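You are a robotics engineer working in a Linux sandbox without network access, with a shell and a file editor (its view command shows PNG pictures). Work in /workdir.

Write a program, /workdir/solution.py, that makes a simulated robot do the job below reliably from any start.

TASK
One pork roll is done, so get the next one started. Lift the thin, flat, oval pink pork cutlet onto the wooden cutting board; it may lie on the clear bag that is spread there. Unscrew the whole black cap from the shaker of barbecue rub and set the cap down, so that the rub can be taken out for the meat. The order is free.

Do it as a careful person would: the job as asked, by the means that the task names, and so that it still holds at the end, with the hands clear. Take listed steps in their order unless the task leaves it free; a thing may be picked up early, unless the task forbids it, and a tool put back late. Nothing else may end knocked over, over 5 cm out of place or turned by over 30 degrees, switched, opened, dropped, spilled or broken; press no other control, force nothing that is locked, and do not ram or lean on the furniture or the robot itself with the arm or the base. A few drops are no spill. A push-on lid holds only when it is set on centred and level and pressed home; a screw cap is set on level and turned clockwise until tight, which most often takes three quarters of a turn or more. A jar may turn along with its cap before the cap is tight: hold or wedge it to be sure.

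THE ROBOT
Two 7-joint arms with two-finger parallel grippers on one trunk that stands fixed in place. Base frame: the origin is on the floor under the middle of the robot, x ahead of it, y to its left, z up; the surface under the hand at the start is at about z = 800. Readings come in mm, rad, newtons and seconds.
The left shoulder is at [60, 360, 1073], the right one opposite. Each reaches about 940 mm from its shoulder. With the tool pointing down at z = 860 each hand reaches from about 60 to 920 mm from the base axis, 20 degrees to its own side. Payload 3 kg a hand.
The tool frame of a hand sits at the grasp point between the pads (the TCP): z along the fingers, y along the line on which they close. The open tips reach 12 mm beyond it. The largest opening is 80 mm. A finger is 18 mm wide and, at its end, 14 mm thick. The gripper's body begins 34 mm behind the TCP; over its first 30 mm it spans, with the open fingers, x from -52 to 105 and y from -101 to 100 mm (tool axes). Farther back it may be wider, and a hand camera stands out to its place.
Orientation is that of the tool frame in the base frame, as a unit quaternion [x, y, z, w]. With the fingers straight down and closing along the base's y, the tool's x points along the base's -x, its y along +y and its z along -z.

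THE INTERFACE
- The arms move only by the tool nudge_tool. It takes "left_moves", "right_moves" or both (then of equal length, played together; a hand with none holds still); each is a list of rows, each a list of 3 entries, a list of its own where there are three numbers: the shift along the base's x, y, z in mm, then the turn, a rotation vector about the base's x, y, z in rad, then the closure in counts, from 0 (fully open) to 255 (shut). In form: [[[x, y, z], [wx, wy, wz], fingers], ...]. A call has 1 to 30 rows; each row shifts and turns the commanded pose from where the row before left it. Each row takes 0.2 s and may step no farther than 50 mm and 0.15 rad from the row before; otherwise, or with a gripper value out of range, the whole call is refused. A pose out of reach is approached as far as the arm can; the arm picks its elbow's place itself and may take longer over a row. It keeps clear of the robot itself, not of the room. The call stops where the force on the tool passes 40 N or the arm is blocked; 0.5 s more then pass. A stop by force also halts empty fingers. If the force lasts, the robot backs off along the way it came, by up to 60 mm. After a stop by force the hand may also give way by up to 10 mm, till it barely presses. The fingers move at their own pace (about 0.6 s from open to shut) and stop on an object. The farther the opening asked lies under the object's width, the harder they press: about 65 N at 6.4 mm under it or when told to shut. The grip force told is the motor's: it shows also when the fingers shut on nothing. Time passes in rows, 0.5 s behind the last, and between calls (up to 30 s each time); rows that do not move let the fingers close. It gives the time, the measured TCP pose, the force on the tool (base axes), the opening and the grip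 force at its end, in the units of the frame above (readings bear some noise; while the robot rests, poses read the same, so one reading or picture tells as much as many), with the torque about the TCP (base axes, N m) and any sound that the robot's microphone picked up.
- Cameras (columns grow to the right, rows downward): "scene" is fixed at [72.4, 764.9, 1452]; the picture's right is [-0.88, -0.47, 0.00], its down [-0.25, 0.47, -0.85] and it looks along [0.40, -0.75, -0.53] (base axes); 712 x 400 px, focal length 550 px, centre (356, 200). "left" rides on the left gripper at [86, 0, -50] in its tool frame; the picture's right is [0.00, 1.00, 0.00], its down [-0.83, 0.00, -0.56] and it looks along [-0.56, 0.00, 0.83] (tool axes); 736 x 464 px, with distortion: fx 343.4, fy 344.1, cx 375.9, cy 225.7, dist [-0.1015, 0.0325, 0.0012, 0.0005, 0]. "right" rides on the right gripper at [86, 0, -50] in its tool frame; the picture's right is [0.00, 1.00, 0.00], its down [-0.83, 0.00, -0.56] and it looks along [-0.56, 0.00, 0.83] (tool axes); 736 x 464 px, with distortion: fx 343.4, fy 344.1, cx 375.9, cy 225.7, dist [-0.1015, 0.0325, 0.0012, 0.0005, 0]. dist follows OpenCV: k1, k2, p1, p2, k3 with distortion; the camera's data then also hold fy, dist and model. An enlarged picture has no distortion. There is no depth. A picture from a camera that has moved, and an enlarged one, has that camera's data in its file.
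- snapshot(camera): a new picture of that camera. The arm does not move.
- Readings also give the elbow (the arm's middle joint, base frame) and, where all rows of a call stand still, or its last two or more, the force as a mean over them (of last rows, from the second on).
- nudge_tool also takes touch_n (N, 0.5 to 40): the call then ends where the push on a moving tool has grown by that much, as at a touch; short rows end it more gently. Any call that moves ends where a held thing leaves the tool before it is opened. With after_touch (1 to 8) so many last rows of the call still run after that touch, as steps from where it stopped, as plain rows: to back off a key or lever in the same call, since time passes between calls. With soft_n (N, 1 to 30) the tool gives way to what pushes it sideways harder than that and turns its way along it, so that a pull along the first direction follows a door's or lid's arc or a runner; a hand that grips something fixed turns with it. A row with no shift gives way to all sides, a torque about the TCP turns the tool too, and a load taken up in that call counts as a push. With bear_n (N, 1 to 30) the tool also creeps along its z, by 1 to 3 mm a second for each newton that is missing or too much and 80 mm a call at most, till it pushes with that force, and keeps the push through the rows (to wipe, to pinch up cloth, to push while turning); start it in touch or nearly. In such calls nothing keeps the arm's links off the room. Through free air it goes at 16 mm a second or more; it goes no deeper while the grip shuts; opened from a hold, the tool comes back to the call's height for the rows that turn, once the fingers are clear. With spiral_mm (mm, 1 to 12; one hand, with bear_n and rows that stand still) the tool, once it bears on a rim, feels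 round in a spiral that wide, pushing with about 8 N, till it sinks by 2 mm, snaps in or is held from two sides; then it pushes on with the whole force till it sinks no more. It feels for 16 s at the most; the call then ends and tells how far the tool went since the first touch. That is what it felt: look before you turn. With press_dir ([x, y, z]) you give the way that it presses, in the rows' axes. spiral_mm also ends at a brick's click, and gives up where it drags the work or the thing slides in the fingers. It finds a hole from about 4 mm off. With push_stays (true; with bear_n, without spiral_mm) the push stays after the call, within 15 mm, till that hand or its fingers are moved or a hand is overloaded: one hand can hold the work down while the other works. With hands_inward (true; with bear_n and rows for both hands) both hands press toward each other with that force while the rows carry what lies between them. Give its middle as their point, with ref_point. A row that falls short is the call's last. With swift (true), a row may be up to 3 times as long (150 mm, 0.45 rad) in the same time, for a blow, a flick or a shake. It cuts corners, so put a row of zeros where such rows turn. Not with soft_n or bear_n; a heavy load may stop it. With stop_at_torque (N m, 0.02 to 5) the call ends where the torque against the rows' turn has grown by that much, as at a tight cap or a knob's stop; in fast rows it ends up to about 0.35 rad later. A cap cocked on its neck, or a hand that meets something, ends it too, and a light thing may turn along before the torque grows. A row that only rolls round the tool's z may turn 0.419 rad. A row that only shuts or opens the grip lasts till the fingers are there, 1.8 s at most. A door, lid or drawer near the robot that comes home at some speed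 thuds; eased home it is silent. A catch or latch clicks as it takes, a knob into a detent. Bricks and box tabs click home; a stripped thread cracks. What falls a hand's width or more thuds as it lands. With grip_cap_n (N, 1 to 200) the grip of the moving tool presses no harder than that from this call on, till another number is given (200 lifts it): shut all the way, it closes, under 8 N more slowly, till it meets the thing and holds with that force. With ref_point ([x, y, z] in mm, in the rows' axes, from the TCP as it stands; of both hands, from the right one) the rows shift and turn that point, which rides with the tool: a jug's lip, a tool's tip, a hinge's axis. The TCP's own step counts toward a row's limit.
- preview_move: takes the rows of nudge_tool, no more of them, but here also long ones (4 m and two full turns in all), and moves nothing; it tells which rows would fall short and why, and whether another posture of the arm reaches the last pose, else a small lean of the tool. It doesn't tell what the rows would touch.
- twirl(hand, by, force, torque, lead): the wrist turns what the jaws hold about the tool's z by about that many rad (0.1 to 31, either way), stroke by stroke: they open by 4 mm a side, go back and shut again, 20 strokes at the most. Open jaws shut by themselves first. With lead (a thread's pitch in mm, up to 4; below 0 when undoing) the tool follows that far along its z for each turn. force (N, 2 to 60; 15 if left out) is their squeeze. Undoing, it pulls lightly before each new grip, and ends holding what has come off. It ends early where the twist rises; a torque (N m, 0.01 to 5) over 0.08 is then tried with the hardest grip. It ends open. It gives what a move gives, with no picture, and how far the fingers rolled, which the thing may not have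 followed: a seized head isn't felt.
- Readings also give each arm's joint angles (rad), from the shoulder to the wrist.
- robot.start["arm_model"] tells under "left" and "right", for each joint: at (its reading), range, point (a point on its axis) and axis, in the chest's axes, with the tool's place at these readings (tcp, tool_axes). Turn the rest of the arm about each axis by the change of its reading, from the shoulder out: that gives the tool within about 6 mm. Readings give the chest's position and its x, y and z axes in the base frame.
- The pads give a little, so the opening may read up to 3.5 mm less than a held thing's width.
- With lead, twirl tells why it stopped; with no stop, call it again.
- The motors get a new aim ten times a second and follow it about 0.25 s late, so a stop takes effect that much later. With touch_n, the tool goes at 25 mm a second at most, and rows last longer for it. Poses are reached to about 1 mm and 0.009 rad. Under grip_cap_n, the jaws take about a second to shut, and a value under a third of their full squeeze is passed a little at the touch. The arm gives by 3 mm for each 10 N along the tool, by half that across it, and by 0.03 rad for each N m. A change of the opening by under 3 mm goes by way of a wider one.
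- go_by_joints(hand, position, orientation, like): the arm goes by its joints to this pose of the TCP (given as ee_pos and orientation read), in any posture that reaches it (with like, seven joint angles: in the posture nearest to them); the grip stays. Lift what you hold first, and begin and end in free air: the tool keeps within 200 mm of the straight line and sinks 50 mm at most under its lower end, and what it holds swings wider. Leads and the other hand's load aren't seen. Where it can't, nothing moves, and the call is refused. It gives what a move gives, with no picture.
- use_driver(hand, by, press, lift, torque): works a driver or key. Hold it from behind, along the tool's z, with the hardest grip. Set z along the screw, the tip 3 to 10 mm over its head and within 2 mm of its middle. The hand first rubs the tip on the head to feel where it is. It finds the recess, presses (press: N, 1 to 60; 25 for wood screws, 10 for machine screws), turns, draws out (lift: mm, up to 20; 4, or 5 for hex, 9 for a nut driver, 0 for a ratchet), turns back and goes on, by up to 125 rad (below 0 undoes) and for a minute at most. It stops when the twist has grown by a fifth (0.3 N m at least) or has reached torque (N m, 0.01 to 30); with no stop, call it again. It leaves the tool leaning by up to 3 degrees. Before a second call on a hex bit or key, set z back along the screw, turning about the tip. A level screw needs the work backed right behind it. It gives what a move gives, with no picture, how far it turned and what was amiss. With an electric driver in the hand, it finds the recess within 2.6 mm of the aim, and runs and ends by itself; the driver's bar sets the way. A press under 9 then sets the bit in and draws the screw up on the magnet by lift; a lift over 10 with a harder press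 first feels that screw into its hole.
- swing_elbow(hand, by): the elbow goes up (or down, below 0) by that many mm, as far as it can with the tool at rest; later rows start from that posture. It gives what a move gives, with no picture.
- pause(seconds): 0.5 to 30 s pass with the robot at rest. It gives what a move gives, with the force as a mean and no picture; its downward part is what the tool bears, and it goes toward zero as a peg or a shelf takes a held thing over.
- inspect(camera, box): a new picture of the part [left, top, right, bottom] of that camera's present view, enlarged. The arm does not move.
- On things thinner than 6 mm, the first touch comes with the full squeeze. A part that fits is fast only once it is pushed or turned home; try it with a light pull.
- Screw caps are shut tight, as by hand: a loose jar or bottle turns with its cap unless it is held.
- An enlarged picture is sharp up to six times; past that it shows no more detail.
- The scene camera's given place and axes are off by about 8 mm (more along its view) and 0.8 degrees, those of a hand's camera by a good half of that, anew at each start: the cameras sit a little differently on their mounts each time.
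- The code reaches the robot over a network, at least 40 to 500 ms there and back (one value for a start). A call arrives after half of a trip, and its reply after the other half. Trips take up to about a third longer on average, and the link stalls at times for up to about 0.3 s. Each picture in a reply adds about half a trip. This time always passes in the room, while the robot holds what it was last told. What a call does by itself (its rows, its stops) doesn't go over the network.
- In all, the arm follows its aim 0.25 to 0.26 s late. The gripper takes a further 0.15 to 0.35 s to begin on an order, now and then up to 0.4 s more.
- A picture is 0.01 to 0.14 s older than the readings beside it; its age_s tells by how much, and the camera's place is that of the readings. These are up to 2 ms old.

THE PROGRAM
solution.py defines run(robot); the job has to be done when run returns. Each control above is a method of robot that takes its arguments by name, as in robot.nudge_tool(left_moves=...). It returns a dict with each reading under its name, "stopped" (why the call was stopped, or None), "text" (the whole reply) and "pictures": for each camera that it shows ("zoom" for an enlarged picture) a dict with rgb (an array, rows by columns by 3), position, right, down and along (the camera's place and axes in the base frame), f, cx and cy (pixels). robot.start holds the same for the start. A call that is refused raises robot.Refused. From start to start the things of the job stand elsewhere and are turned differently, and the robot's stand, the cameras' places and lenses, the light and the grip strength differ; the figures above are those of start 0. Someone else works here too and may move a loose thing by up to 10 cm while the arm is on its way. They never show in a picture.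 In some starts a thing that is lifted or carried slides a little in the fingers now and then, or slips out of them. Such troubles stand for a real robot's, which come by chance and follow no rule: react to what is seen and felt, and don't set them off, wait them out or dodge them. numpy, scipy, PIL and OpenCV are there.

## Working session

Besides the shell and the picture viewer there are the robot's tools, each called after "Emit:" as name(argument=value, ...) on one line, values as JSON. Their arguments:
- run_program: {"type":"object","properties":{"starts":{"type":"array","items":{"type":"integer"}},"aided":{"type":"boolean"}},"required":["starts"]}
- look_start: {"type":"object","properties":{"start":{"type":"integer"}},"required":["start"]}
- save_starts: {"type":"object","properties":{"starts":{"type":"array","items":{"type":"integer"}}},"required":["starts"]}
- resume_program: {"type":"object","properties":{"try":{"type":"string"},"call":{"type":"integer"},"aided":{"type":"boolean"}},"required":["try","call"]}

Start 0 reads:
clock: 0.0
left_ee_pos: [495.9, 254.1, 1082.7]
left_orientation: [0.0, 1.0, 0.0, 0.0]
left_contact_force: [-0.5, 0.7, -0.3]
left_moment: [-0.05, -0.01, -0.01]
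left_gripper_width: 80.3
left_grip_force: 0.0
left_joint angles: [0.096, -0.309, 0.133, 2.37, 0.045, 1.079, 0.201]
left_elbow: [40.1, 350.0, 1399.7]
right_ee_pos: [479.1, -198.0, 1137.0]
right_orientation: [0.0, 1.0, 0.0, 0.0]
right_contact_force: [-0.1, -0.1, 0.2]
right_moment: [-0.02, -0.02, -0.02]
right_gripper_width: 79.9
right_grip_force: 0.1
right_joint angles: [0.227, -0.342, 0.127, 2.26, 0.045, 1.222, 0.332]
right_elbow: [33.3, -356.2, 1398.8]
chest position: [0.1, -0.1, 1073.1]
chest axes: [[1.0, 0.0, 0.0], [0.0, 1.0, 0.0], [0.0, 0.0, 1.0]]
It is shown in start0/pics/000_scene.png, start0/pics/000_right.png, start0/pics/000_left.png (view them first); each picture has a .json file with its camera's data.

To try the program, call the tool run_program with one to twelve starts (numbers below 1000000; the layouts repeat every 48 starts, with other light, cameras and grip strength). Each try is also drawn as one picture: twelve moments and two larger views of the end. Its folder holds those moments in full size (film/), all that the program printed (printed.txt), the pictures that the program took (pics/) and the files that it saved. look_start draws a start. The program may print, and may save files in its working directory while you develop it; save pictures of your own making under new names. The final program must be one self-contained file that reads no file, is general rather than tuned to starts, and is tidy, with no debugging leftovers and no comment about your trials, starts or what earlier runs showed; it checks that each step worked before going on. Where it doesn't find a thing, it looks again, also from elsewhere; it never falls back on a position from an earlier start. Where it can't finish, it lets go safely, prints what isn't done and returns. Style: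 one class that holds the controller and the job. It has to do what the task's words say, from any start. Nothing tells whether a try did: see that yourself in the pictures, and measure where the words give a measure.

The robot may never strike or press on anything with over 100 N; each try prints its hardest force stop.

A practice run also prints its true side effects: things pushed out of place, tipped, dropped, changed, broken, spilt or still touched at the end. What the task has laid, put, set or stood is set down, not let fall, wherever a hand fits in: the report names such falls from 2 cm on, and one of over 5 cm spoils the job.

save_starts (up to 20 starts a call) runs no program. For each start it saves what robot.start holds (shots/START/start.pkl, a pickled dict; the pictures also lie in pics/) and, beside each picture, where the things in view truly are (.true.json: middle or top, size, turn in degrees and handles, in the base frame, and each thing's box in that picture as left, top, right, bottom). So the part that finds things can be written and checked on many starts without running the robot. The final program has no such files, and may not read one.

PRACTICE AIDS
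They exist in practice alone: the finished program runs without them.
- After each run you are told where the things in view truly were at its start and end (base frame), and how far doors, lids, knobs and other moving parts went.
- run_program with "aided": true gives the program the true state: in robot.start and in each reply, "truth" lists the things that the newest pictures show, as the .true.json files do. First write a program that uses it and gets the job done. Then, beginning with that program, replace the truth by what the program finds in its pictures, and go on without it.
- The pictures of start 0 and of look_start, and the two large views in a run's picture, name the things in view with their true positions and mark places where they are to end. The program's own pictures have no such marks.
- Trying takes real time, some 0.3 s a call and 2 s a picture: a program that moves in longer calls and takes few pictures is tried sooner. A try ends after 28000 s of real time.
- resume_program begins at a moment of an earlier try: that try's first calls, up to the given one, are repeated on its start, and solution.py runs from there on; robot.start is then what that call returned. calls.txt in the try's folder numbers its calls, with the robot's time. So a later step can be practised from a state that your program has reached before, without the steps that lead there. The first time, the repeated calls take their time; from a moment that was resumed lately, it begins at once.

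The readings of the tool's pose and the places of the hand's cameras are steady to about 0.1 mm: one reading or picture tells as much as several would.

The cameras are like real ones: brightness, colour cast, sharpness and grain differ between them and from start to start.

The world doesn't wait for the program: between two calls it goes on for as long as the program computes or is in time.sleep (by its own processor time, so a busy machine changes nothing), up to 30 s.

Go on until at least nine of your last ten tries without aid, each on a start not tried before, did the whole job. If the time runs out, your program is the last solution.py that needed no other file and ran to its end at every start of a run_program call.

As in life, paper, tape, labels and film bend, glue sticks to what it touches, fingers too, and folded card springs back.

```bash
cd /workdir; ls -laR . | head -50; cat start0/pics/*.json; nproc; free -g; python3 -c "import cv2, numpy, scipy; print(cv2.__version__, numpy.__version__, scipy.__version__)"; pip list 2>/dev/null
```

```text
.:
total 16
drwxr-xr-x  4 agent agent 4096 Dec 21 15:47 .
drwxr-xr-x 22 root  root  4096 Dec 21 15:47 ..
drwxr-xr-x  2 agent agent 4096 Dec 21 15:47 pics
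drwxr-xr-x  3 agent agent 4096 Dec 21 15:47 start0

./pics:
total 8
drwxr-xr-x 2 agent agent 4096 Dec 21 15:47 .
drwxr-xr-x 4 agent agent 4096 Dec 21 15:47 ..

./start0:
total 12
drwxr-xr-x 3 agent agent 4096 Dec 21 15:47 .
drwxr-xr-x 4 agent agent 4096 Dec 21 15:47 ..
drwxr-xr-x 2 agent agent 4096 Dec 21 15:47 pics

./start0/pics:
total 1304
drwxr-xr-x 2 agent agent   4096 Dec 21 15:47 .
drwxr-xr-x 3 agent agent   4096 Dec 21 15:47 ..
-rw-r--r-- 1 agent agent    269 Jan  1  1970 000_left.json
-rw-r--r-- 1 agent agent 444653 Jan  1  1970 000_left.png
-rw-r--r-- 1 agent agent    272 Jan  1  1970 000_right.json
-rw-r--r-- 1 agent agent 449907 Jan  1  1970 000_right.png
-rw-r--r-- 1 agent agent    194 Jan  1  1970 000_scene.json
-rw-r--r-- 1 agent agent 416506 Jan  1  1970 000_scene.png
{"position": [409.3, 254.6, 1132.8], "right": [-0.0002, 1.0, 0.0003], "down": [0.8263, -0.0, 0.5633], "along": [0.5633, 0.0003, -0.8263], "f": 343.4, "cx": 375.9, "cy": 225.7, "fy": 344.1, "dist": [-0.1015, 0.0325, 0.0012, 0.0005, 0], "model": "radial", "age_s": 0.034}{"position": [393.1, -197.2, 1187.6], "right": [-0.0002, 1.0, 0.0001], "down": [0.8263, 0.0001, 0.5631], "along": [0.5631, 0.0002, -0.8263], "f": 343.4, "cx": 375.9, "cy": 225.7, "fy": 344.1, "dist": [-0.1015, 0.0325, 0.0012, 0.0005, 0], "model": "radial", "age_s": 0.035}{"position": [72.4, 764.9, 1452.0], "right": [-0.8842, -0.467, 0.0], "down": [-0.2456, 0.465, -0.8506], "along": [0.3972, -0.7521, -0.5259], "f": 549.5, "cx": 356.0, "cy": 200.0, "age_s": 0.045}2
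               total        used        free      shared  buff/cache   available
Mem:               3           0           3           0           0           3
Swap:              0           0           0
4.12.0 2.3.5 1.16.1
```

View /workdir/start0/pics/000_scene.png

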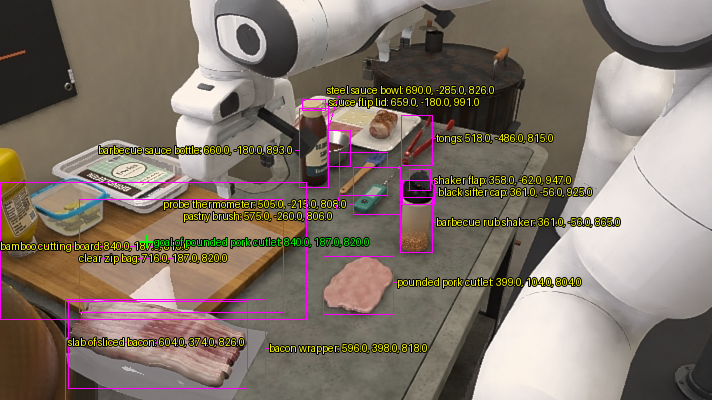

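View /workdir/start0/pics/000_right.png

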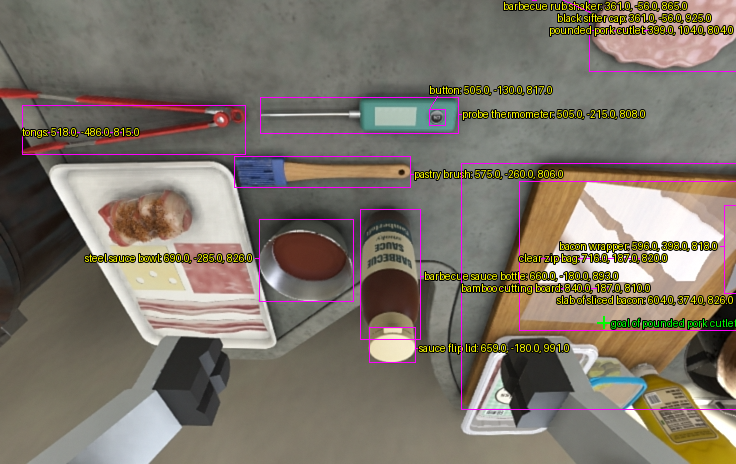

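View /workdir/start0/pics/000_left.png

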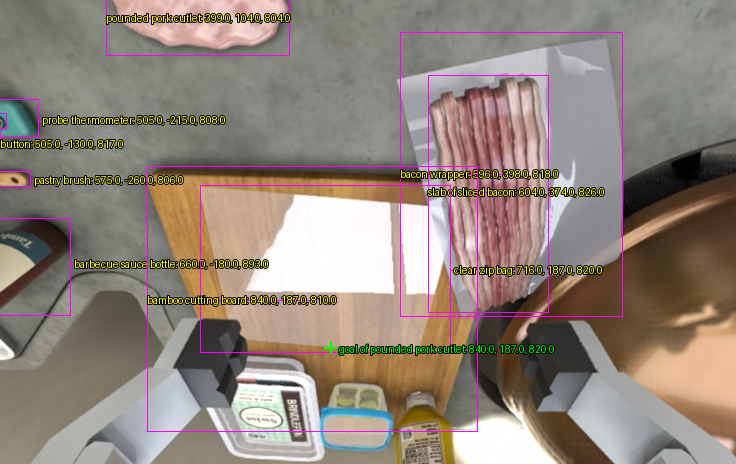

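Emit:
save_starts(starts=[0,1,2,3,4,5,6,7,8,9,10,11,12,13,14,15,16,17,18,19])

```text
shots/0: start.pkl, pics/000_scene.true.json, pics/000_right.true.json, pics/000_left.true.json
shots/1: start.pkl, pics/000_scene.true.json, pics/000_right.true.json, pics/000_left.true.json
shots/2: start.pkl, pics/000_scene.true.json, pics/000_right.true.json, pics/000_left.true.json
shots/3: start.pkl, pics/000_scene.true.json, pics/000_right.true.json, pics/000_left.true.json
shots/4: start.pkl, pics/000_scene.true.json, pics/000_right.true.json, pics/000_left.true.json
shots/5: start.pkl, pics/000_scene.true.json, pics/000_right.true.json, pics/000_left.true.json
shots/6: start.pkl, pics/000_scene.true.json, pics/000_right.true.json, pics/000_left.true.json
shots/7: start.pkl, pics/000_scene.true.json, pics/000_right.true.json, pics/000_left.true.json
shots/8: start.pkl, pics/000_scene.true.json, pics/000_right.true.json, pics/000_left.true.json
shots/9: start.pkl, pics/000_scene.true.json, pics/000_right.true.json, pics/000_left.true.json
shots/10: start.pkl, pics/000_scene.true.json, pics/000_right.true.json, pics/000_left.true.json
shots/11: start.pkl, pics/000_scene.true.json, pics/000_right.true.json, pics/000_left.true.json
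shots/12: start.pkl, pics/000_scene.true.json, pics/000_right.true.json, pics/000_left.true.json
shots/13: start.pkl, pics/000_scene.true.json, pics/000_right.true.json, pics/000_left.true.json
shots/14: start.pkl, pics/000_scene.true.json, pics/000_right.true.json, pics/000_left.true.json
shots/15: start.pkl, pics/000_scene.true.json, pics/000_right.true.json, pics/000_left.true.json
shots/16: start.pkl, pics/000_scene.true.json, pics/000_right.true.json, pics/000_left.true.json
shots/17: start.pkl, pics/000_scene.true.json, pics/000_right.true.json, pics/000_left.true.json
shots/18: start.pkl, pics/000_scene.true.json, pics/000_right.true.json, pics/000_left.true.json
shots/19: start.pkl, pics/000_scene.true.json, pics/000_right.true.json, pics/000_left.true.json
```

```bash
cd /workdir; ls -R shots/0; cat shots/0/pics/000_scene.true.json; echo; python3 -c "
import pickle
d=pickle.load(open('shots/0/start.pkl','rb'))
for k,v in d.items():
    if k=='pictures':
        for c,p in v.items(): print(c,{a:(b if a!='rgb' else b.shape) for a,b in p.items()})
    else: print(k,':',v)
"
```

```text
shots/0:
pics
start.pkl

shots/0/pics:
000_left.json
000_left.png
000_left.true.json
000_right.json
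000_right.png
000_right.true.json
000_scene.json
000_scene.png
000_scene.true.json
{"time_s": 0.0, "things": [{"name": "pounded pork cutlet", "centre": [399.0, 104.0, 804.0], "corners": [[426.0, 27.0, 804.0], [436.0, 162.0, 803.0], [354.0, 156.0, 804.0], [365.0, 43.0, 804.0]], "top_z": 809.0, "box": [323, 256, 393, 314]}, {"name": "cutting board", "top": [840.0, 187.0, 820.0], "size": [360.0, 510.0], "yaw": -90.0}, {"name": "barbecue rub shaker", "centre": [361.0, -56.0, 865.0], "size": [54.0, 54.0, 131.0], "yaw": -94.0, "tilt": 0, "foot_top_z": [800.0, 931.0], "box": [400, 197, 432, 252]}, {"name": "sauce flip lid", "centre": [659.0, -180.0, 991.0], "handles": [[635.0, -180.0, 991.0]], "moves": "turns", "axis": [0.0, 1.0, 0.0], "pivot": [681.0, -180.0, 987.0], "now": -0.0, "shut_open": [0.0, 150.0], "box": [302, 99, 325, 110]}, {"name": "shaker flap", "centre": [358.0, -62.0, 947.0], "handles": [[356.0, -68.0, 962.0]], "moves": "turns", "axis": [-0.93, 0.38, 0.0], "pivot": [361.0, -56.0, 937.0], "now": 62.0, "shut_open": [0.0, 130.0], "box": [409, 169, 430, 190]}, {"name": "black sifter cap", "centre": [361.0, -56.0, 925.0], "size": [55.0, 55.0, 22.0], "yaw": -94.0, "tilt": 0, "foot_top_z": [913.0, 936.0], "box": [402, 180, 434, 204]}, {"name": "barbecue sauce bottle", "centre": [660.0, -180.0, 893.0], "size": [62.0, 59.0, 186.0], "yaw": -90.0, "tilt": 0, "foot_top_z": [800.0, 986.0], "box": [299, 108, 328, 187]}, {"name": "slab of sliced bacon", "centre": [604.0, 374.0, 826.0], "corners": [[742.0, 382.0, 827.0], [717.0, 438.0, 828.0], [478.0, 384.0, 803.0], [496.0, 309.0, 815.0]], "top_z": 845.0, "box": [68, 301, 247, 388]}, {"name": "bacon wrapper", "centre": [596.0, 398.0, 818.0], "corners": [[775.0, 365.0, 822.0], [733.0, 446.0, 820.0], [437.0, 440.0, 823.0], [479.0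, 268.0, 800.0]], "top_z": 870.0, "box": [65, 299, 265, 400]}, {"name": "button", "centre": [505.0, -130.0, 817.0], "handles": [[505.0, -130.0, 819.0]], "moves": "slides", "axis": [0.0, 0.0, -1.0], "now": -0.0, "shut_open": [0.0, 2.0]}, {"name": "probe thermometer", "centre": [505.0, -215.0, 808.0], "size": [215.0, 36.0, 17.0], "yaw": -90.0, "tilt": 0, "foot_top_z": [800.0, 817.0], "box": [353, 167, 400, 214]}, {"name": "clear zip bag", "centre": [716.0, 187.0, 820.0], "corners": [[854.0, 311.0, 820.0], [605.0, 335.0, 820.0], [579.0, 63.0, 820.0], [828.0, 39.0, 820.0]], "top_z": 821.0, "box": [79, 199, 283, 312]}, {"name": "pastry brush", "centre": [575.0, -260.0, 806.0], "size": [206.0, 36.0, 11.0], "yaw": -90.0, "tilt": 0, "foot_top_z": [800.0, 811.0], "handles": [[575.0, -221.0, 805.0]], "box": [339, 152, 387, 195]}, {"name": "steel sauce bowl", "centre": [690.0, -285.0, 826.0], "size": [120.0, 117.0, 53.0], "yaw": -90.0, "tilt": 0, "foot_top_z": [800.0, 853.0], "box": [327, 130, 350, 166]}, {"name": "tongs", "centre": [518.0, -486.0, 815.0], "size": [269.0, 45.0, 30.0], "yaw": -90.0, "tilt": 0, "foot_top_z": [800.0, 830.0], "handles": [[503.0, -454.0, 815.0]], "box": [401, 115, 432, 165]}, {"name": "bamboo cutting board", "centre": [840.0, 187.0, 810.0], "size": [386.0, 538.0, 20.0], "yaw": -92.0, "tilt": 0, "foot_top_z": [800.0, 820.0], "box": [0, 182, 306, 319]}]}
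stopped : None
text : clock: 0.0
left_ee_pos: [495.9, 254.1, 1082.7]
left_orientation: [0.0, 1.0, 0.0, 0.0]
left_contact_force: [-0.5, 0.7, -0.3]
left_moment: [-0.05, -0.01, -0.01]
left_gripper_width: 80.3
left_grip_force: 0.0
left_joint angles: [0.096, -0.309, 0.133, 2.37, 0.045, 1.079, 0.201]
left_elbow: [40.1, 350.0, 1399.7]
right_ee_pos: [479.1, -198.0, 1137.0]
right_orientation: [0.0, 1.0, 0.0, 0.0]
right_contact_force: [-0.1, -0.1, 0.2]
right_moment: [-0.02, -0.02, -0.02]
right_gripper_width: 79.9
right_grip_force: 0.1
right_joint angles: [0.227, -0.342, 0.127, 2.26, 0.045, 1.222, 0.332]
right_elbow: [33.3, -356.2, 1398.8]
chest position: [0.1, -0.1, 1073.1]
chest axes: [[1.0, 0.0, 0.0], [0.0, 1.0, 0.0], [0.0, 0.0, 1.0]]
clock : 0.0
left_ee_pos : [495.9, 254.1, 1082.7]
left_orientation : [0.0, 1.0, 0.0, 0.0]
left_contact_force : [-0.5, 0.7, -0.3]
left_moment : [-0.05, -0.01, -0.01]
left_gripper_width : 80.3
left_grip_force : 0.0
left_joint angles : [0.096, -0.309, 0.133, 2.37, 0.045, 1.079, 0.201]
left_elbow : [40.1, 350.0, 1399.7]
right_ee_pos : [479.1, -198.0, 1137.0]
right_orientation : [0.0, 1.0, 0.0, 0.0]
right_contact_force : [-0.1, -0.1, 0.2]
right_moment : [-0.02, -0.02, -0.02]
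right_gripper_width : 79.9
right_grip_force : 0.1
right_joint angles : [0.227, -0.342, 0.127, 2.26, 0.045, 1.222, 0.332]
right_elbow : [33.3, -356.2, 1398.8]
chest position : [0.1, -0.1, 1073.1]
chest axes : [[1.0, 0.0, 0.0], [0.0, 1.0, 0.0], [0.0, 0.0, 1.0]]
scene {'position': array([  72.4,  764.9, 1452. ]), 'right': array([-0.8842, -0.467 ,  0.    ]), 'down': array([-0.2456,  0.465 , -0.8506]), 'along': array([ 0.3972, -0.7521, -0.5259]), 'f': 549.5, 'cx': 356.0, 'cy': 200.0, 'age_s': 0.045, 'rgb': (400, 712, 3)}
right {'position': array([ 393.1, -197.2, 1187.6]), 'right': array([-2.e-04,  1.e+00,  1.e-04]), 'down': array([8.263e-01, 1.000e-04, 5.631e-01]), 'along': array([ 5.631e-01,  2.000e-04, -8.263e-01]), 'f': 343.4, 'cx': 375.9, 'cy': 225.7, 'fy': 344.1, 'dist': array([-0.1015,  0.0325,  0.0012,  0.0005,  0.    ]), 'model': 'radial', 'age_s': 0.035, 'rgb': (464, 736, 3)}
left {'position': array([ 409.3,  254.6, 1132.8]), 'right': array([-2.e-04,  1.e+00,  3.e-04]), 'down': array([ 0.8263, -0.    ,  0.5633]), 'along': array([ 5.633e-01,  3.000e-04, -8.263e-01]), 'f': 343.4, 'cx': 375.9, 'cy': 225.7, 'fy': 344.1, 'dist': array([-0.1015,  0.0325,  0.0012,  0.0005,  0.    ]), 'model': 'radial', 'age_s': 0.034, 'rgb': (464, 736, 3)}
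arm_model : {'left': {'at': [0.09634, -0.30927, 0.13299, 2.37086, 0.0459, 1.07792, 0.20141], 'range': [[-2.86234, 2.86234], [-1.72788, 1.72788], [-2.86234, 2.86234], [0.10472, 3.03687], [-2.86234, 2.86234], [-0.57596, 3.12414], [-3.64774, 2.07694]], 'point': [[60.0, 360.0, 0.0], [60.0, 360.0, 0.0], [-35.7, 369.3, 301.0], [40.8, 350.9, 325.9], [409.7, 271.7, 216.8], [409.7, 271.7, 216.8], [495.9, 254.1, 109.8]], 'axis': [[0.0, 0.0, -1.0], [0.0962, 0.9954, 0.0], [0.3029, -0.0293, -0.9526], [0.2211, 0.9744, 0.0404], [-0.8631, 0.1762, 0.4732], [0.2, 0.9798, 0.0], [0.0001, 0.0, 1.0]], 'slides': [False, False, False, False, False, False, False], 'tcp': [495.9, 254.1, 9.8], 'tool_axes': [[-1.0, 0.0, 0.0001], [0.0, 1.0, 0.0], [-0.0001, 0.0, -1.0]]}, 'right': {'at': [0.22689, -0.34208, 0.12706, 2.26038, 0.04538, 1.22103, 0.33091], 'range': [[-2.86234, 2.86234], [-1.72788, 1.72788], [-2.86234, 2.86234], [0.10472, 3.03687], [-2.86234, 2.86234], [-0.57596, 3.12414], [-3.64774, 2.07694]], 'point': [[60.0, -360.0, 0.0], [60.0, -360.0, 0.0], [-43.3, -383.8, 297.7], [29.5, -356.3, 325.1], [396.1, -226.3, 271.0], [396.1, -226.3, 271.0], [479.3, -197.7, 164.0]], 'axis': [[0.0, 0.0, 1.0], [-0.2249, 0.9744, 0.0], [-0.3269, -0.0754, 0.9421], [-0.3394, 0.9397, -0.0425], [0.8884, 0.3054, -0.3427], [-0.3251, 0.9457, 0.0], [0.0, 0.0, -1.0]], 'slides': [False, False, False, False, False, False, False], 'tcp': [479.3, -197.7, 64.0], 'tool_axes': [[-1.0, -0.0001, 0.0], [-0.0001, 1.0, 0.0], [0.0, 0.0, -1.0]]}}
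```

Emit:
save_starts(starts=[20,21,22,23,24,25,26,27,28,29,30,31])

```text
shots/20: start.pkl, pics/000_scene.true.json, pics/000_right.true.json, pics/000_left.true.json
shots/21: start.pkl, pics/000_scene.true.json, pics/000_right.true.json, pics/000_left.true.json
shots/22: start.pkl, pics/000_scene.true.json, pics/000_right.true.json, pics/000_left.true.json
shots/23: start.pkl, pics/000_scene.true.json, pics/000_right.true.json, pics/000_left.true.json
shots/24: start.pkl, pics/000_scene.true.json, pics/000_right.true.json, pics/000_left.true.json
shots/25: start.pkl, pics/000_scene.true.json, pics/000_right.true.json, pics/000_left.true.json
shots/26: start.pkl, pics/000_scene.true.json, pics/000_right.true.json, pics/000_left.true.json
shots/27: start.pkl, pics/000_scene.true.json, pics/000_right.true.json, pics/000_left.true.json
shots/28: start.pkl, pics/000_scene.true.json, pics/000_right.true.json, pics/000_left.true.json
shots/29: start.pkl, pics/000_scene.true.json, pics/000_right.true.json, pics/000_left.true.json
shots/30: start.pkl, pics/000_scene.true.json, pics/000_right.true.json, pics/000_left.true.json
shots/31: start.pkl, pics/000_scene.true.json, pics/000_right.true.json, pics/000_left.true.json
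```

```bash
cd /workdir; cat > tools_dump.py <<'E'
import json,pickle,sys,glob,os
for s in sorted(int(os.path.basename(p)) for p in glob.glob('shots/*')):
    T={}
    for c in ('scene','left','right'):
        for t in json.load(open(f'shots/{s}/pics/000_{c}.true.json'))['things']: T[t['name']]=t
    d=pickle.load(open(f'shots/{s}/start.pkl','rb'))
    c=T.get('pounded pork cutlet');b=T.get('bamboo cutting board');sh=T.get('barbecue rub shaker');cap=T.get('black sifter cap');fl=T.get('shaker flap');bag=T.get('clear zip bag')
    print(s,'cut',c and c['centre'],c and c['top_z'],'| sh',sh and (sh['centre'],sh['size'],sh['yaw']),'cap',cap and (cap['size'],cap['foot_top_z']),'flap',fl and (fl['now'],fl['axis'][:2]),'| board',b and (b['centre'],b['size'],b['yaw']),'bag',bag and bag['centre'], 'n',len(T))
E
python3 tools_dump.py
```

```text
0 cut [399.0, 104.0, 804.0] 809.0 | sh ([361.0, -56.0, 865.0], [54.0, 54.0, 131.0], -94.0) cap ([55.0, 55.0, 22.0], [913.0, 936.0]) flap (62.0, [-0.93, 0.38]) | board ([840.0, 187.0, 810.0], [386.0, 538.0, 20.0], -92.0) bag [716.0, 187.0, 820.0] n 16
1 cut [399.0, 404.0, 804.0] 809.0 | sh ([220.0, 170.0, 865.0], [54.0, 54.0, 131.0], -90.0) cap ([55.0, 55.0, 22.0], [913.0, 936.0]) flap (62.0, [-0.95, 0.31]) | board None bag None n 13
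2 cut [399.0, 254.0, 804.0] 809.0 | sh ([296.0, 105.0, 865.0], [54.0, 54.0, 131.0], 18.0) cap ([55.0, 55.0, 22.0], [913.0, 936.0]) flap (62.0, [-0.01, -1.0]) | board None bag [716.0, 337.0, 820.0] n 13
3 cut [399.0, 304.0, 804.0] 809.0 | sh ([410.0, 162.0, 865.0], [54.0, 54.0, 131.0], -11.0) cap ([55.0, 55.0, 22.0], [913.0, 936.0]) flap (62.0, [-0.49, -0.87]) | board None bag None n 14
4 cut [399.0, 204.0, 804.0] 809.0 | sh ([436.0, 43.0, 865.0], [54.0, 54.0, 131.0], -31.0) cap ([55.0, 55.0, 22.0], [913.0, 936.0]) flap (62.0, [-0.75, -0.66]) | board None bag [716.0, 287.0, 820.0] n 14
5 cut [399.0, 204.0, 804.0] 809.0 | sh ([350.0, -11.0, 865.0], [54.0, 54.0, 131.0], -25.0) cap ([55.0, 55.0, 22.0], [913.0, 936.0]) flap (62.0, [-0.69, -0.73]) | board None bag [716.0, 287.0, 820.0] n 15
6 cut [449.0, 54.0, 804.0] 809.0 | sh ([312.0, 53.0, 865.0], [54.0, 54.0, 131.0], -5.0) cap ([55.0, 55.0, 22.0], [913.0, 936.0]) flap (62.0, [-0.39, -0.92]) | board None bag None n 16
7 cut [399.0, 304.0, 804.0] 809.0 | sh None cap ([55.0, 55.0, 22.0], [913.0, 936.0]) flap (62.0, [-0.15, 0.99]) | board None bag [716.0, 387.0, 820.0] n 16
8 cut [499.0, 404.0, 804.0] 809.0 | sh ([383.0, 106.0, 865.0], [54.0, 54.0, 131.0], -77.0) cap ([55.0, 55.0, 22.0], [913.0, 936.0]) flap (62.0, [-1.0, 0.09]) | board None bag [817.0, 487.0, 820.0] n 14
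9 cut [399.0, -96.0, 804.0] 809.0 | sh ([261.0, -89.0, 865.0], [54.0, 54.0, 131.0], 38.0) cap ([55.0, 55.0, 22.0], [913.0, 936.0]) flap (62.0, [0.34, -0.94]) | board None bag None n 14
10 cut [499.0, 204.0, 804.0] 809.0 | sh ([523.0, -93.0, 865.0], [54.0, 54.0, 131.0], 67.0) cap ([55.0, 55.0, 22.0], [913.0, 936.0]) flap (62.0, [0.76, -0.65]) | board None bag [817.0, 287.0, 820.0] n 16
11 cut [399.0, 304.0, 804.0] 809.0 | sh ([228.0, 5.0, 865.0], [54.0, 54.0, 131.0], 97.0) cap ([55.0, 55.0, 22.0], [913.0, 936.0]) flap (62.0, [0.98, -0.19]) | board None bag None n 14
12 cut [399.0, 304.0, 804.0] 809.0 | sh ([316.0, 224.0, 865.0], [54.0, 54.0, 131.0], 8.0) cap ([55.0, 55.0, 22.0], [913.0, 936.0]) flap (62.0, [-0.18, -0.98]) | board None bag [717.0, 387.0, 820.0] n 14
13 cut [499.0, 204.0, 804.0] 809.0 | sh ([505.0, -85.0, 865.0], [54.0, 54.0, 131.0], -62.0) cap ([55.0, 55.0, 22.0], [913.0, 936.0]) flap (62.0, [-0.98, -0.18]) | board None bag [817.0, 287.0, 820.0] n 16
14 cut [399.0, 304.0, 804.0] 809.0 | sh ([363.0, 7.0, 865.0], [54.0, 54.0, 131.0], -153.0) cap ([55.0, 55.0, 22.0], [913.0, 936.0]) flap (62.0, [-0.16, 0.99]) | board None bag [717.0, 387.0, 820.0] n 16
15 cut [399.0, 404.0, 804.0] 809.0 | sh ([418.0, 168.0, 865.0], [54.0, 54.0, 131.0], 36.0) cap ([55.0, 55.0, 22.0], [913.0, 936.0]) flap (62.0, [0.32, -0.95]) | board None bag None n 14
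16 cut [399.0, 304.0, 804.0] 809.0 | sh ([354.0, -32.0, 865.0], [54.0, 54.0, 131.0], 115.0) cap ([55.0, 55.0, 22.0], [913.0, 936.0]) flap (62.0, [0.99, 0.12]) | board None bag [716.0, 387.0, 820.0] n 16
17 cut [499.0, 204.0, 804.0] 809.0 | sh ([537.0, -2.0, 865.0], [54.0, 54.0, 131.0], 158.0) cap ([55.0, 55.0, 22.0], [913.0, 936.0]) flap (62.0, [0.64, 0.77]) | board None bag [816.0, 287.0, 820.0] n 13
18 cut [499.0, 204.0, 804.0] 809.0 | sh ([397.0, 73.0, 865.0], [54.0, 54.0, 131.0], -45.0) cap ([55.0, 55.0, 22.0], [913.0, 936.0]) flap (62.0, [-0.89, -0.45]) | board None bag None n 14
19 cut [399.0, 304.0, 804.0] 809.0 | sh ([464.0, 161.0, 865.0], [54.0, 54.0, 131.0], 79.0) cap ([55.0, 55.0, 22.0], [913.0, 936.0]) flap (62.0, [0.87, -0.48]) | board None bag None n 16
20 cut [399.0, 304.0, 804.0] 809.0 | sh ([313.0, -59.0, 865.0], [54.0, 54.0, 131.0], 177.0) cap ([55.0, 55.0, 22.0], [913.0, 936.0]) flap (62.0, [0.36, 0.93]) | board None bag [716.0, 387.0, 820.0] n 16
21 cut [399.0, 204.0, 804.0] 809.0 | sh ([326.0, -58.0, 865.0], [54.0, 54.0, 131.0], 68.0) cap ([55.0, 55.0, 22.0], [913.0, 936.0]) flap (62.0, [0.76, -0.65]) | board None bag [717.0, 287.0, 820.0] n 16
22 cut [449.0, -46.0, 804.0] 809.0 | sh ([277.0, -145.0, 865.0], [54.0, 54.0, 131.0], -22.0) cap ([55.0, 55.0, 22.0], [913.0, 936.0]) flap None | board ([890.0, 37.0, 810.0], [386.0, 538.0, 20.0], -92.0) bag [767.0, 37.0, 820.0] n 15
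23 cut [449.0, 54.0, 804.0] 809.0 | sh ([276.0, -90.0, 865.0], [54.0, 54.0, 131.0], 115.0) cap ([55.0, 55.0, 22.0], [913.0, 936.0]) flap None | board None bag [767.0, 137.0, 820.0] n 14
24 cut [399.0, 204.0, 804.0] 809.0 | sh ([382.0, -217.0, 865.0], [54.0, 54.0, 131.0], 144.0) cap ([55.0, 55.0, 22.0], [913.0, 936.0]) flap None | board None bag [717.0, 287.0, 820.0] n 16
25 cut [449.0, -46.0, 804.0] 809.0 | sh ([311.0, -192.0, 865.0], [54.0, 54.0, 131.0], -114.0) cap ([55.0, 55.0, 22.0], [913.0, 936.0]) flap (62.0, [-0.74, 0.67]) | board ([890.0, 37.0, 810.0], [386.0, 538.0, 20.0], -92.0) bag [767.0, 37.0, 820.0] n 16
26 cut [449.0, 154.0, 804.0] 809.0 | sh ([500.0, 39.0, 865.0], [54.0, 54.0, 131.0], -2.0) cap ([55.0, 55.0, 22.0], [913.0, 936.0]) flap (62.0, [-0.34, -0.94]) | board None bag [766.0, 237.0, 820.0] n 13
27 cut [399.0, 504.0, 804.0] 809.0 | sh ([285.0, 115.0, 865.0], [54.0, 54.0, 131.0], -84.0) cap ([55.0, 55.0, 22.0], [913.0, 936.0]) flap (62.0, [-0.98, 0.2]) | board None bag None n 13
28 cut [499.0, 204.0, 804.0] 809.0 | sh ([528.0, 20.0, 865.0], [54.0, 54.0, 131.0], 6.0) cap ([55.0, 55.0, 22.0], [913.0, 936.0]) flap (62.0, [-0.2, -0.98]) | board None bag None n 12
29 cut [499.0, 404.0, 804.0] 809.0 | sh ([355.0, 89.0, 865.0], [54.0, 54.0, 131.0], 14.0) cap ([55.0, 55.0, 22.0], [913.0, 936.0]) flap (62.0, [-0.06, -1.0]) | board None bag None n 13
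30 cut [449.0, 254.0, 804.0] 809.0 | sh ([301.0, 41.0, 865.0], [54.0, 54.0, 131.0], -49.0) cap ([55.0, 55.0, 22.0], [913.0, 936.0]) flap (62.0, [-0.92, -0.38]) | board None bag [766.0, 337.0, 820.0] n 16
31 cut [499.0, 204.0, 804.0] 809.0 | sh ([373.0, -70.0, 865.0], [54.0, 54.0, 131.0], -16.0) cap ([55.0, 55.0, 22.0], [913.0, 936.0]) flap (62.0, [-0.57, -0.82]) | board None bag None n 16
```

```bash
cd /workdir; cat > tools_mont.py <<'E'
import sys,cv2,numpy as np
def mont(files,out,cols=3,w=None,labels=None):
    ims=[cv2.imread(f) if isinstance(f,str) else f for f in files]
    if w is None: w=ims[0].shape[1]
    h=int(ims[0].shape[0]*w/ims[0].shape[1])
    o=[]
    for i,im in enumerate(ims):
        im=cv2.resize(im,(w,h),interpolation=cv2.INTER_AREA)
        if labels: cv2.putText(im,str(labels[i]),(4,16),0,0.55,(0,255,255),2)
        o.append(im)
    while len(o)%cols: o.append(np.zeros_like(o[0]))
    cv2.imwrite(out,np.vstack([np.hstack(o[i:i+cols]) for i in range(0,len(o),cols)]))
if __name__=='__main__':
    mont(sys.argv[4:],sys.argv[1],int(sys.argv[2]),int(sys.argv[3]),[f.split('/')[-1] for f in sys.argv[4:]])
E
mkdir -p v; python3 -c "
from tools_mont import mont
r=list(range(12)); mont([f'shots/{s}/pics/000_scene.png' for s in r],'v/a.png',3,660,r)
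r=list(range(12,24)); mont([f'shots/{s}/pics/000_scene.png' for s in r],'v/b.png',3,660,r)
"; cat shots/*/pics/000_scene.json | tr '}' '\n' | cut -c1-170 | head -12
```

```text
{"position": [72.4, 764.9, 1452.0], "right": [-0.8842, -0.467, 0.0], "down": [-0.2456, 0.465, -0.8506], "along": [0.3972, -0.7521, -0.5259], "f": 549.5, "cx": 356.0, "cy"
{"position": [985.0, 800.0, 1875.7], "right": [-0.8358, 0.549, 0.0], "down": [0.435, 0.6623, -0.61], "along": [-0.3349, -0.5099, -0.7924], "f": 438.4, "cx": 356.0, "cy": 
{"position": [1241.2, 569.9, 1690.2], "right": [-0.7049, 0.7093, 0.0], "down": [0.514, 0.5109, -0.689], "along": [-0.4887, -0.4857, -0.7247], "f": 417.8, "cx": 356.0, "cy
{"position": [206.1, 1098.2, 1575.4], "right": [-0.9625, -0.2712, 0.0], "down": [-0.1579, 0.5605, -0.8129], "along": [0.2205, -0.7825, -0.5823], "f": 549.5, "cx": 356.0, 
{"position": [977.0, 843.4, 1764.0], "right": [-0.887, 0.4618, 0.0], "down": [0.3441, 0.661, -0.6669], "along": [-0.3079, -0.5915, -0.7452], "f": 510.5, "cx": 356.0, "cy"
{"position": [1014.4, 899.0, 1574.0], "right": [-0.9435, 0.3314, 0.0], "down": [0.2022, 0.5756, -0.7923], "along": [-0.2626, -0.7476, -0.6101], "f": 498.2, "cx": 356.0, "
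{"position": [495.1, -631.8, 1541.7], "right": [1.0, -0.005, 0.0], "down": [-0.0029, -0.5735, -0.8192], "along": [0.0041, 0.8192, -0.5735], "f": 532.8, "cx": 356.0, "cy":
{"position": [722.9, 1139.1, 1596.6], "right": [-0.9967, 0.0817, 0.0], "down": [0.0527, 0.6427, -0.7643], "along": [-0.0625, -0.7618, -0.6448], "f": 496.7, "cx": 356.0, "
{"position": [765.8, 1100.1, 1554.6], "right": [-0.9886, 0.1508, 0.0], "down": [0.087, 0.57, -0.817], "along": [-0.1232, -0.8077, -0.5766], "f": 505.0, "cx": 356.0, "cy":
{"position": [893.3, -390.8, 1730.7], "right": [0.9106, 0.4133, 0.0], "down": [0.3186, -0.7021, -0.6369], "along": [-0.2632, 0.5799, -0.771], "f": 549.5, "cx": 356.0, "cy
{"position": [1101.3, 616.3, 1810.8], "right": [-0.8139, 0.581, 0.0], "down": [0.4546, 0.6368, -0.6227], "along": [-0.3618, -0.5068, -0.7824], "f": 480.9, "cx": 356.0, "c
{"position": [912.1, 841.4, 1704.3], "right": [-0.9031, 0.4294, 0.0], "down": [0.3192, 0.6714, -0.6689], "along": [-0.2872, -0.6041, -0.7434], "f": 489.2, "cx": 356.0, "c
```

View /workdir/v/a.png

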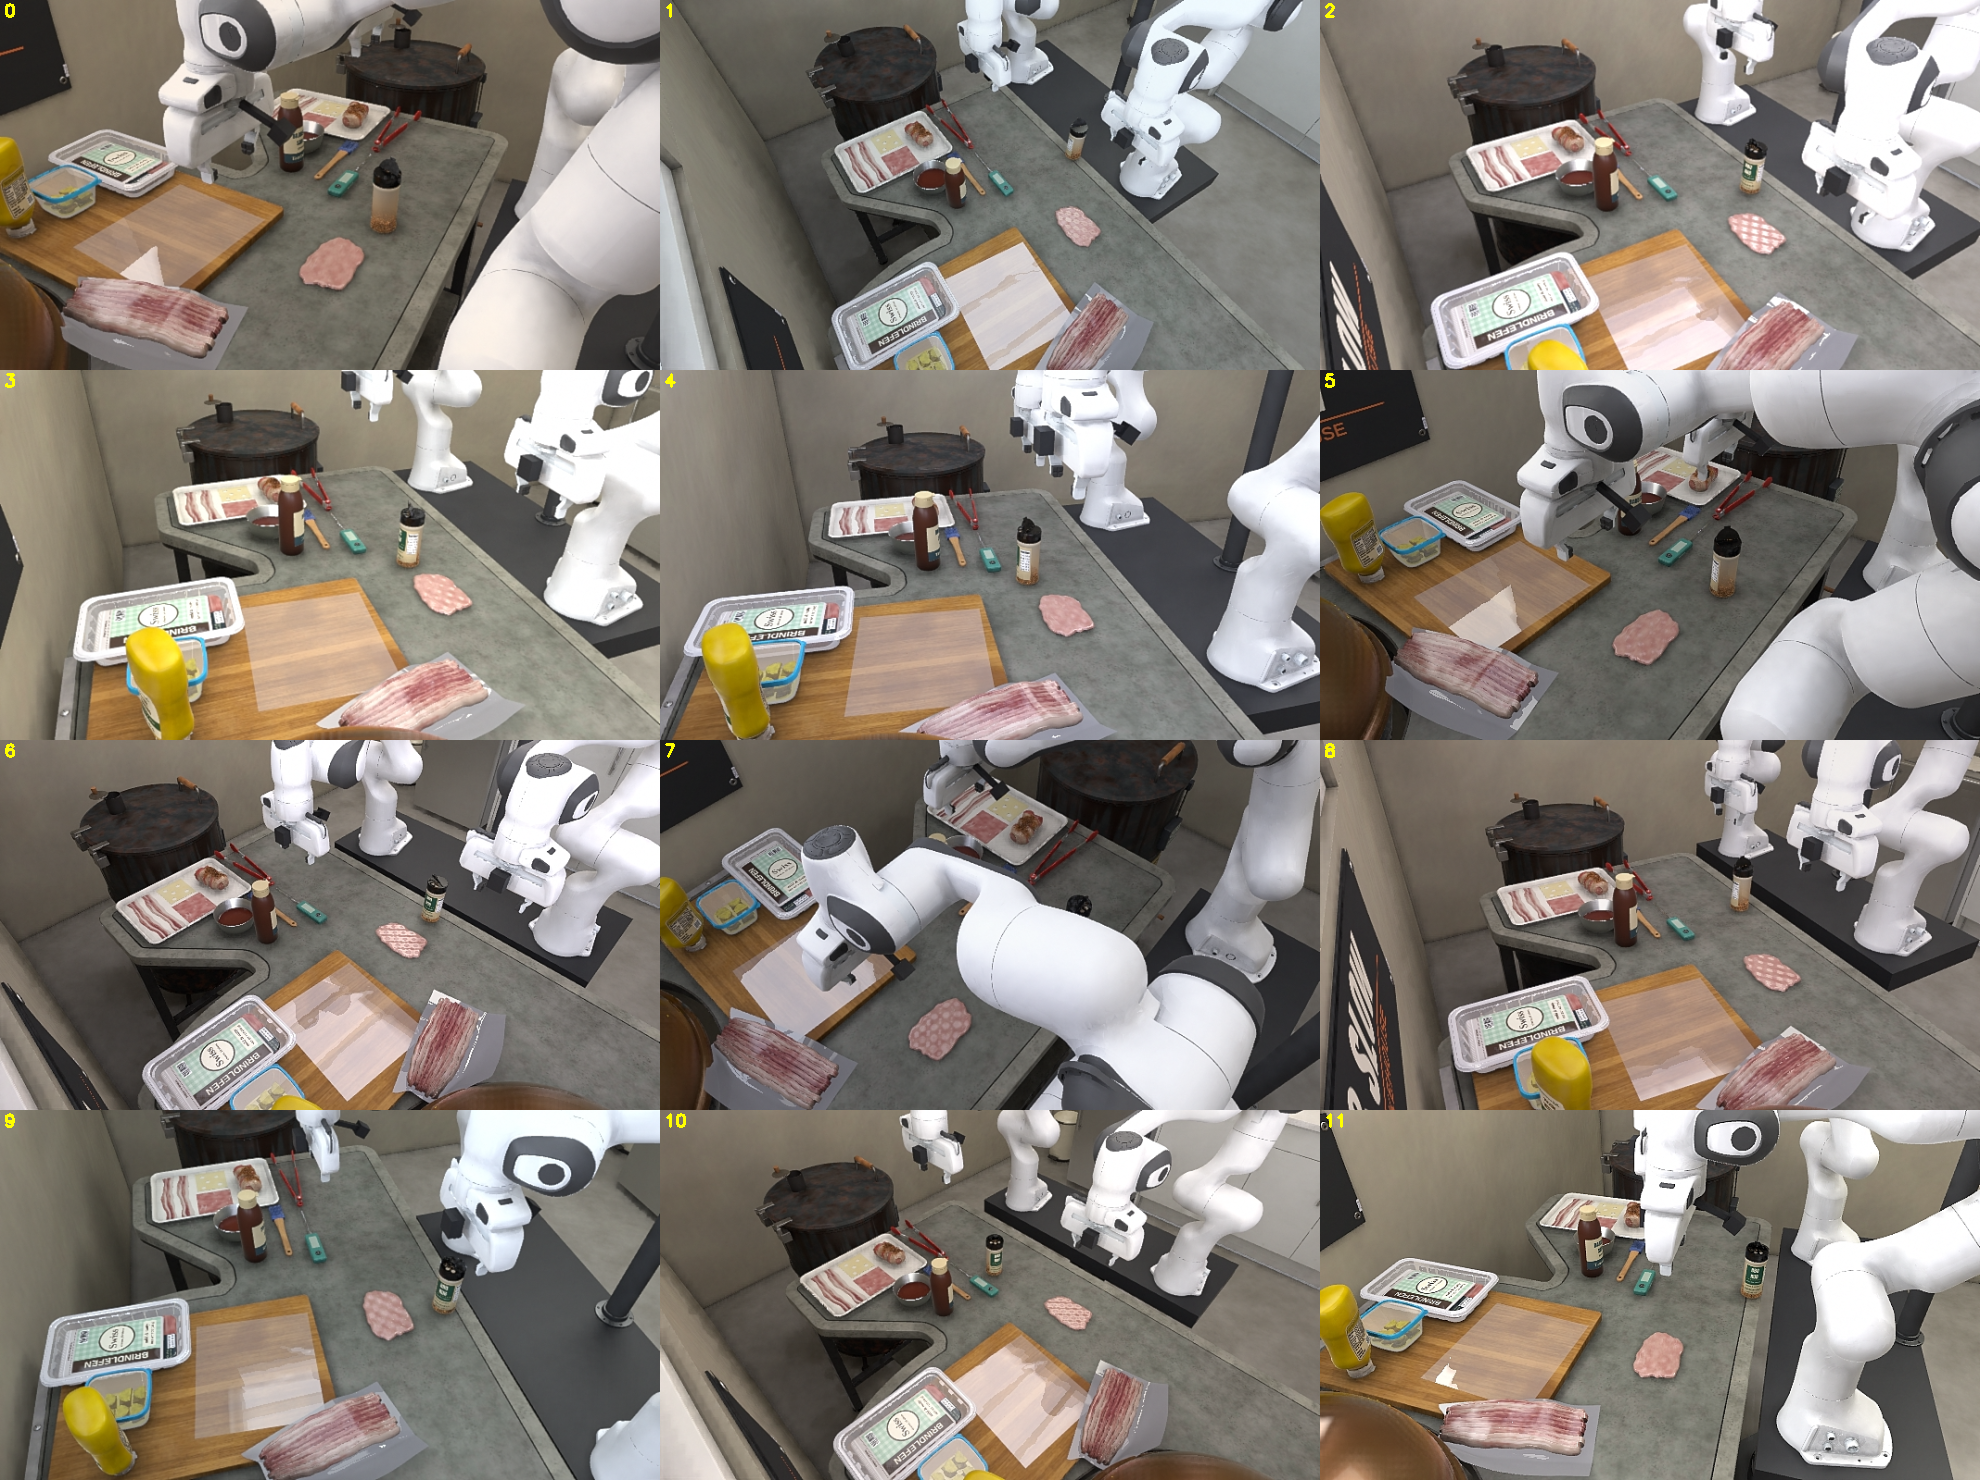

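```bash
cd /workdir; python3 -c "
from tools_mont import mont
import cv2,json,numpy as np
r=list(range(1,7)); mont([f'shots/{s}/pics/000_{c}.png' for s in r for c in ('right','left')],'v/a.png',4,490,[f'{s}{c}' for s in r for c in 'RL'])
ims=[]
for s in range(0,32):
  for c in ('scene','left','right'):
    for t in json.load(open(f'shots/{s}/pics/000_{c}.true.json'))['things']:
        if t['name']=='barbecue rub shaker' and 'box' in t:
            b=t['box']; im=cv2.imread(f'shots/{s}/pics/000_{c}.png'); cx=(b[0]+b[2])//2; cy=(b[1]+b[3])//2-10; h=max(b[2]-b[0],b[3]-b[1])
            im=cv2.getRectSubPix(im,(int(h*1.8),int(h*1.8)),(cx,cy)); ims.append((cv2.resize(im,(220,220),interpolation=cv2.INTER_CUBIC),f'{s}{c}'))
mont([i[0] for i in ims[:32]],'v/b.png',8,220,[i[1] for i in ims])
"
python3 - <<'E'
import pickle,json
for s in range(32):
    d=pickle.load(open(f'/workdir/shots/{s}/start.pkl','rb'))
    T={}
    for c in ('scene','left','right'):
        for t in json.load(open(f'/workdir/shots/{s}/pics/000_{c}.true.json'))['things']: T[t['name']]=t
    c=T['pounded pork cutlet']['centre']; cap=T['black sifter cap']['centre']
    rel=lambda n: [round(a-b) for a,b in zip(T[n]['centre'][:2],c[:2])] if n in T else None
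    print(s,d['left_ee_pos'],d['right_ee_pos'],d['left_orientation'],'cap rel',rel('black sifter cap'),'th',rel('probe thermometer'),'bot',rel('barbecue sauce bottle'),'bacon',rel('slab of sliced bacon'))
E
```

```text
0 [495.9, 254.1, 1082.7] [479.1, -198.0, 1137.0] [0.0, 1.0, 0.0, 0.0] cap rel [-38, -160] th [106, -319] bot [261, -284] bacon [205, 270]
1 [324.4, 425.8, 1129.2] [484.7, 20.8, 1152.3] [0.0, 1.0, 0.0, 0.0] cap rel [-179, -234] th [106, -319] bot [261, -284] bacon None
2 [441.7, 481.6, 1075.8] [334.3, 33.1, 1149.2] [0.0, 1.0, 0.0, 0.0] cap rel [-103, -149] th [106, -319] bot [261, -284] bacon [205, 270]
3 [311.3, 428.0, 1080.3] [484.5, 26.8, 1142.5] [0.0, 1.0, 0.0, 0.0] cap rel [11, -142] th [106, -319] bot [261, -284] bacon [205, 270]
4 [473.4, 340.4, 1169.7] [409.3, -33.5, 1090.0] [0.0, 1.0, 0.0, 0.0] cap rel [37, -161] th [106, -319] bot [261, -284] bacon [205, 270]
5 [420.4, 324.3, 1107.8] [408.5, -40.9, 1079.2] [0.0, 1.0, 0.0, 0.0] cap rel [-49, -215] th [106, -319] bot [261, -284] bacon [205, 270]
6 [460.1, 271.1, 1109.3] [609.7, -195.1, 1066.4] [0.0, 1.0, 0.0, 0.0] cap rel [-137, -1] th [106, -319] bot [261, -284] bacon [205, 270]
7 [475.7, 366.2, 1087.1] [607.4, -25.1, 1117.5] [0.0, 1.0, 0.0, 0.0] cap rel [-78, -383] th [106, -319] bot [261, -284] bacon [205, 270]
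8 [483.6, 481.0, 1099.5] [408.3, 44.6, 1070.3] [0.0, 1.0, 0.0, 0.0] cap rel [-116, -298] th [106, -319] bot [261, -284] bacon [205, 270]
9 [332.2, 50.7, 1122.8] [498.5, -321.9, 1086.6] [0.0, 1.0, 0.0, 0.0] cap rel [-138, 7] th [106, -319] bot [261, -284] bacon [205, 270]
10 [523.5, 241.4, 1083.2] [641.7, -214.3, 1165.9] [0.0, 1.0, 0.0, 0.0] cap rel [24, -297] th [106, -319] bot [261, -284] bacon [205, 270]
11 [352.7, 415.2, 1149.0] [484.0, 36.5, 1113.2] [0.0, 1.0, 0.0, 0.0] cap rel [-171, -299] th [106, -319] bot [261, -284] bacon [205, 270]
12 [442.8, 522.5, 1097.5] [561.1, 80.6, 1123.8] [0.0, 1.0, 0.0, 0.0] cap rel [-83, -80] th [106, -319] bot [261, -284] bacon [205, 270]
13 [568.9, 334.2, 1107.4] [598.0, -178.1, 1111.3] [0.0, 1.0, 0.0, 0.0] cap rel [6, -289] th [106, -319] bot [261, -284] bacon [205, 270]
14 [405.7, 411.3, 1063.2] [591.4, -10.5, 1151.3] [0.0, 1.0, 0.0, 0.0] cap rel [-36, -297] th [106, -319] bot [261, -284] bacon [205, 270]
15 [336.5, 474.4, 1125.0] [406.3, 58.4, 1093.0] [0.0, 1.0, 0.0, 0.0] cap rel [19, -236] th [106, -319] bot [261, -284] bacon [205, 270]
16 [435.9, 369.3, 1168.2] [406.9, -55.1, 1101.2] [0.0, 1.0, 0.0, 0.0] cap rel [-45, -336] th [106, -319] bot [261, -284] bacon [205, 270]
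17 [456.5, 268.8, 1065.5] [405.9, -62.5, 1085.6] [0.0, 1.0, 0.0, 0.0] cap rel [38, -206] th [106, -319] bot [261, -284] bacon [205, 270]
18 [476.6, 328.1, 1116.2] [527.8, -69.2, 1117.6] [0.0, 1.0, 0.0, 0.0] cap rel [-102, -131] th [106, -319] bot [261, -284] bacon [205, 270]
19 [413.2, 539.9, 1170.0] [560.2, 21.5, 1070.2] [0.0, 1.0, 0.0, 0.0] cap rel [65, -143] th [106, -319] bot [261, -284] bacon [205, 270]
20 [482.9, 466.1, 1129.5] [527.5, -37.4, 1098.4] [0.0, 1.0, 0.0, 0.0] cap rel [-86, -363] th [106, -319] bot [261, -284] bacon [205, 270]
21 [483.3, 269.2, 1074.2] [596.6, -167.7, 1112.7] [0.0, 1.0, 0.0, 0.0] cap rel [-73, -262] th [106, -319] bot [261, -284] bacon [205, 270]
22 [606.9, 135.0, 1102.2] [454.3, -321.7, 1080.8] [0.0, 1.0, 0.0, 0.0] cap rel [-172, -99] th [106, -319] bot [261, -284] bacon [205, 270]
23 [475.2, 220.7, 1064.5] [616.8, -259.0, 1171.7] [0.0, 1.0, 0.0, 0.0] cap rel [-173, -144] th [106, -319] bot [261, -284] bacon [205, 270]
24 [479.3, 216.7, 1153.2] [531.6, -251.6, 1113.5] [0.0, 1.0, 0.0, 0.0] cap rel [-17, -421] th [106, -319] bot [261, -284] bacon None
25 [574.5, 170.4, 1073.1] [430.0, -348.0, 1123.8] [0.0, 1.0, 0.0, 0.0] cap rel [-138, -146] th [106, -319] bot [261, -284] bacon [205, 270]
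26 [463.8, 337.4, 1086.0] [405.8, -62.5, 1077.7] [0.0, 1.0, 0.0, 0.0] cap rel [51, -115] th [106, -319] bot [261, -284] bacon [205, 270]
27 [344.6, 437.2, 1136.7] [408.3, 40.9, 1107.2] [0.0, 1.0, 0.0, 0.0] cap rel [-114, -389] th [106, -319] bot [261, -284] bacon None
28 [434.8, 320.0, 1077.0] [407.7, -47.5, 1105.0] [0.0, 1.0, 0.0, 0.0] cap rel [29, -184] th [106, -319] bot [261, -284] bacon [205, 270]
29 [392.0, 525.6, 1159.3] [485.1, -15.1, 1062.6] [0.0, 1.0, -0.001, 0.0] cap rel [-144, -315] th [106, -319] bot [261, -284] bacon None
30 [474.3, 352.4, 1084.4] [575.6, -59.9, 1122.7] [0.0, 1.0, 0.0, 0.0] cap rel [-148, -213] th [106, -319] bot [261, -284] bacon [205, 270]
31 [424.4, 320.0, 1094.3] [664.5, -198.4, 1093.9] [0.0, 1.0, 0.0, 0.0] cap rel [-126, -274] th [106, -319] bot [261, -284] bacon [205, 270]
```

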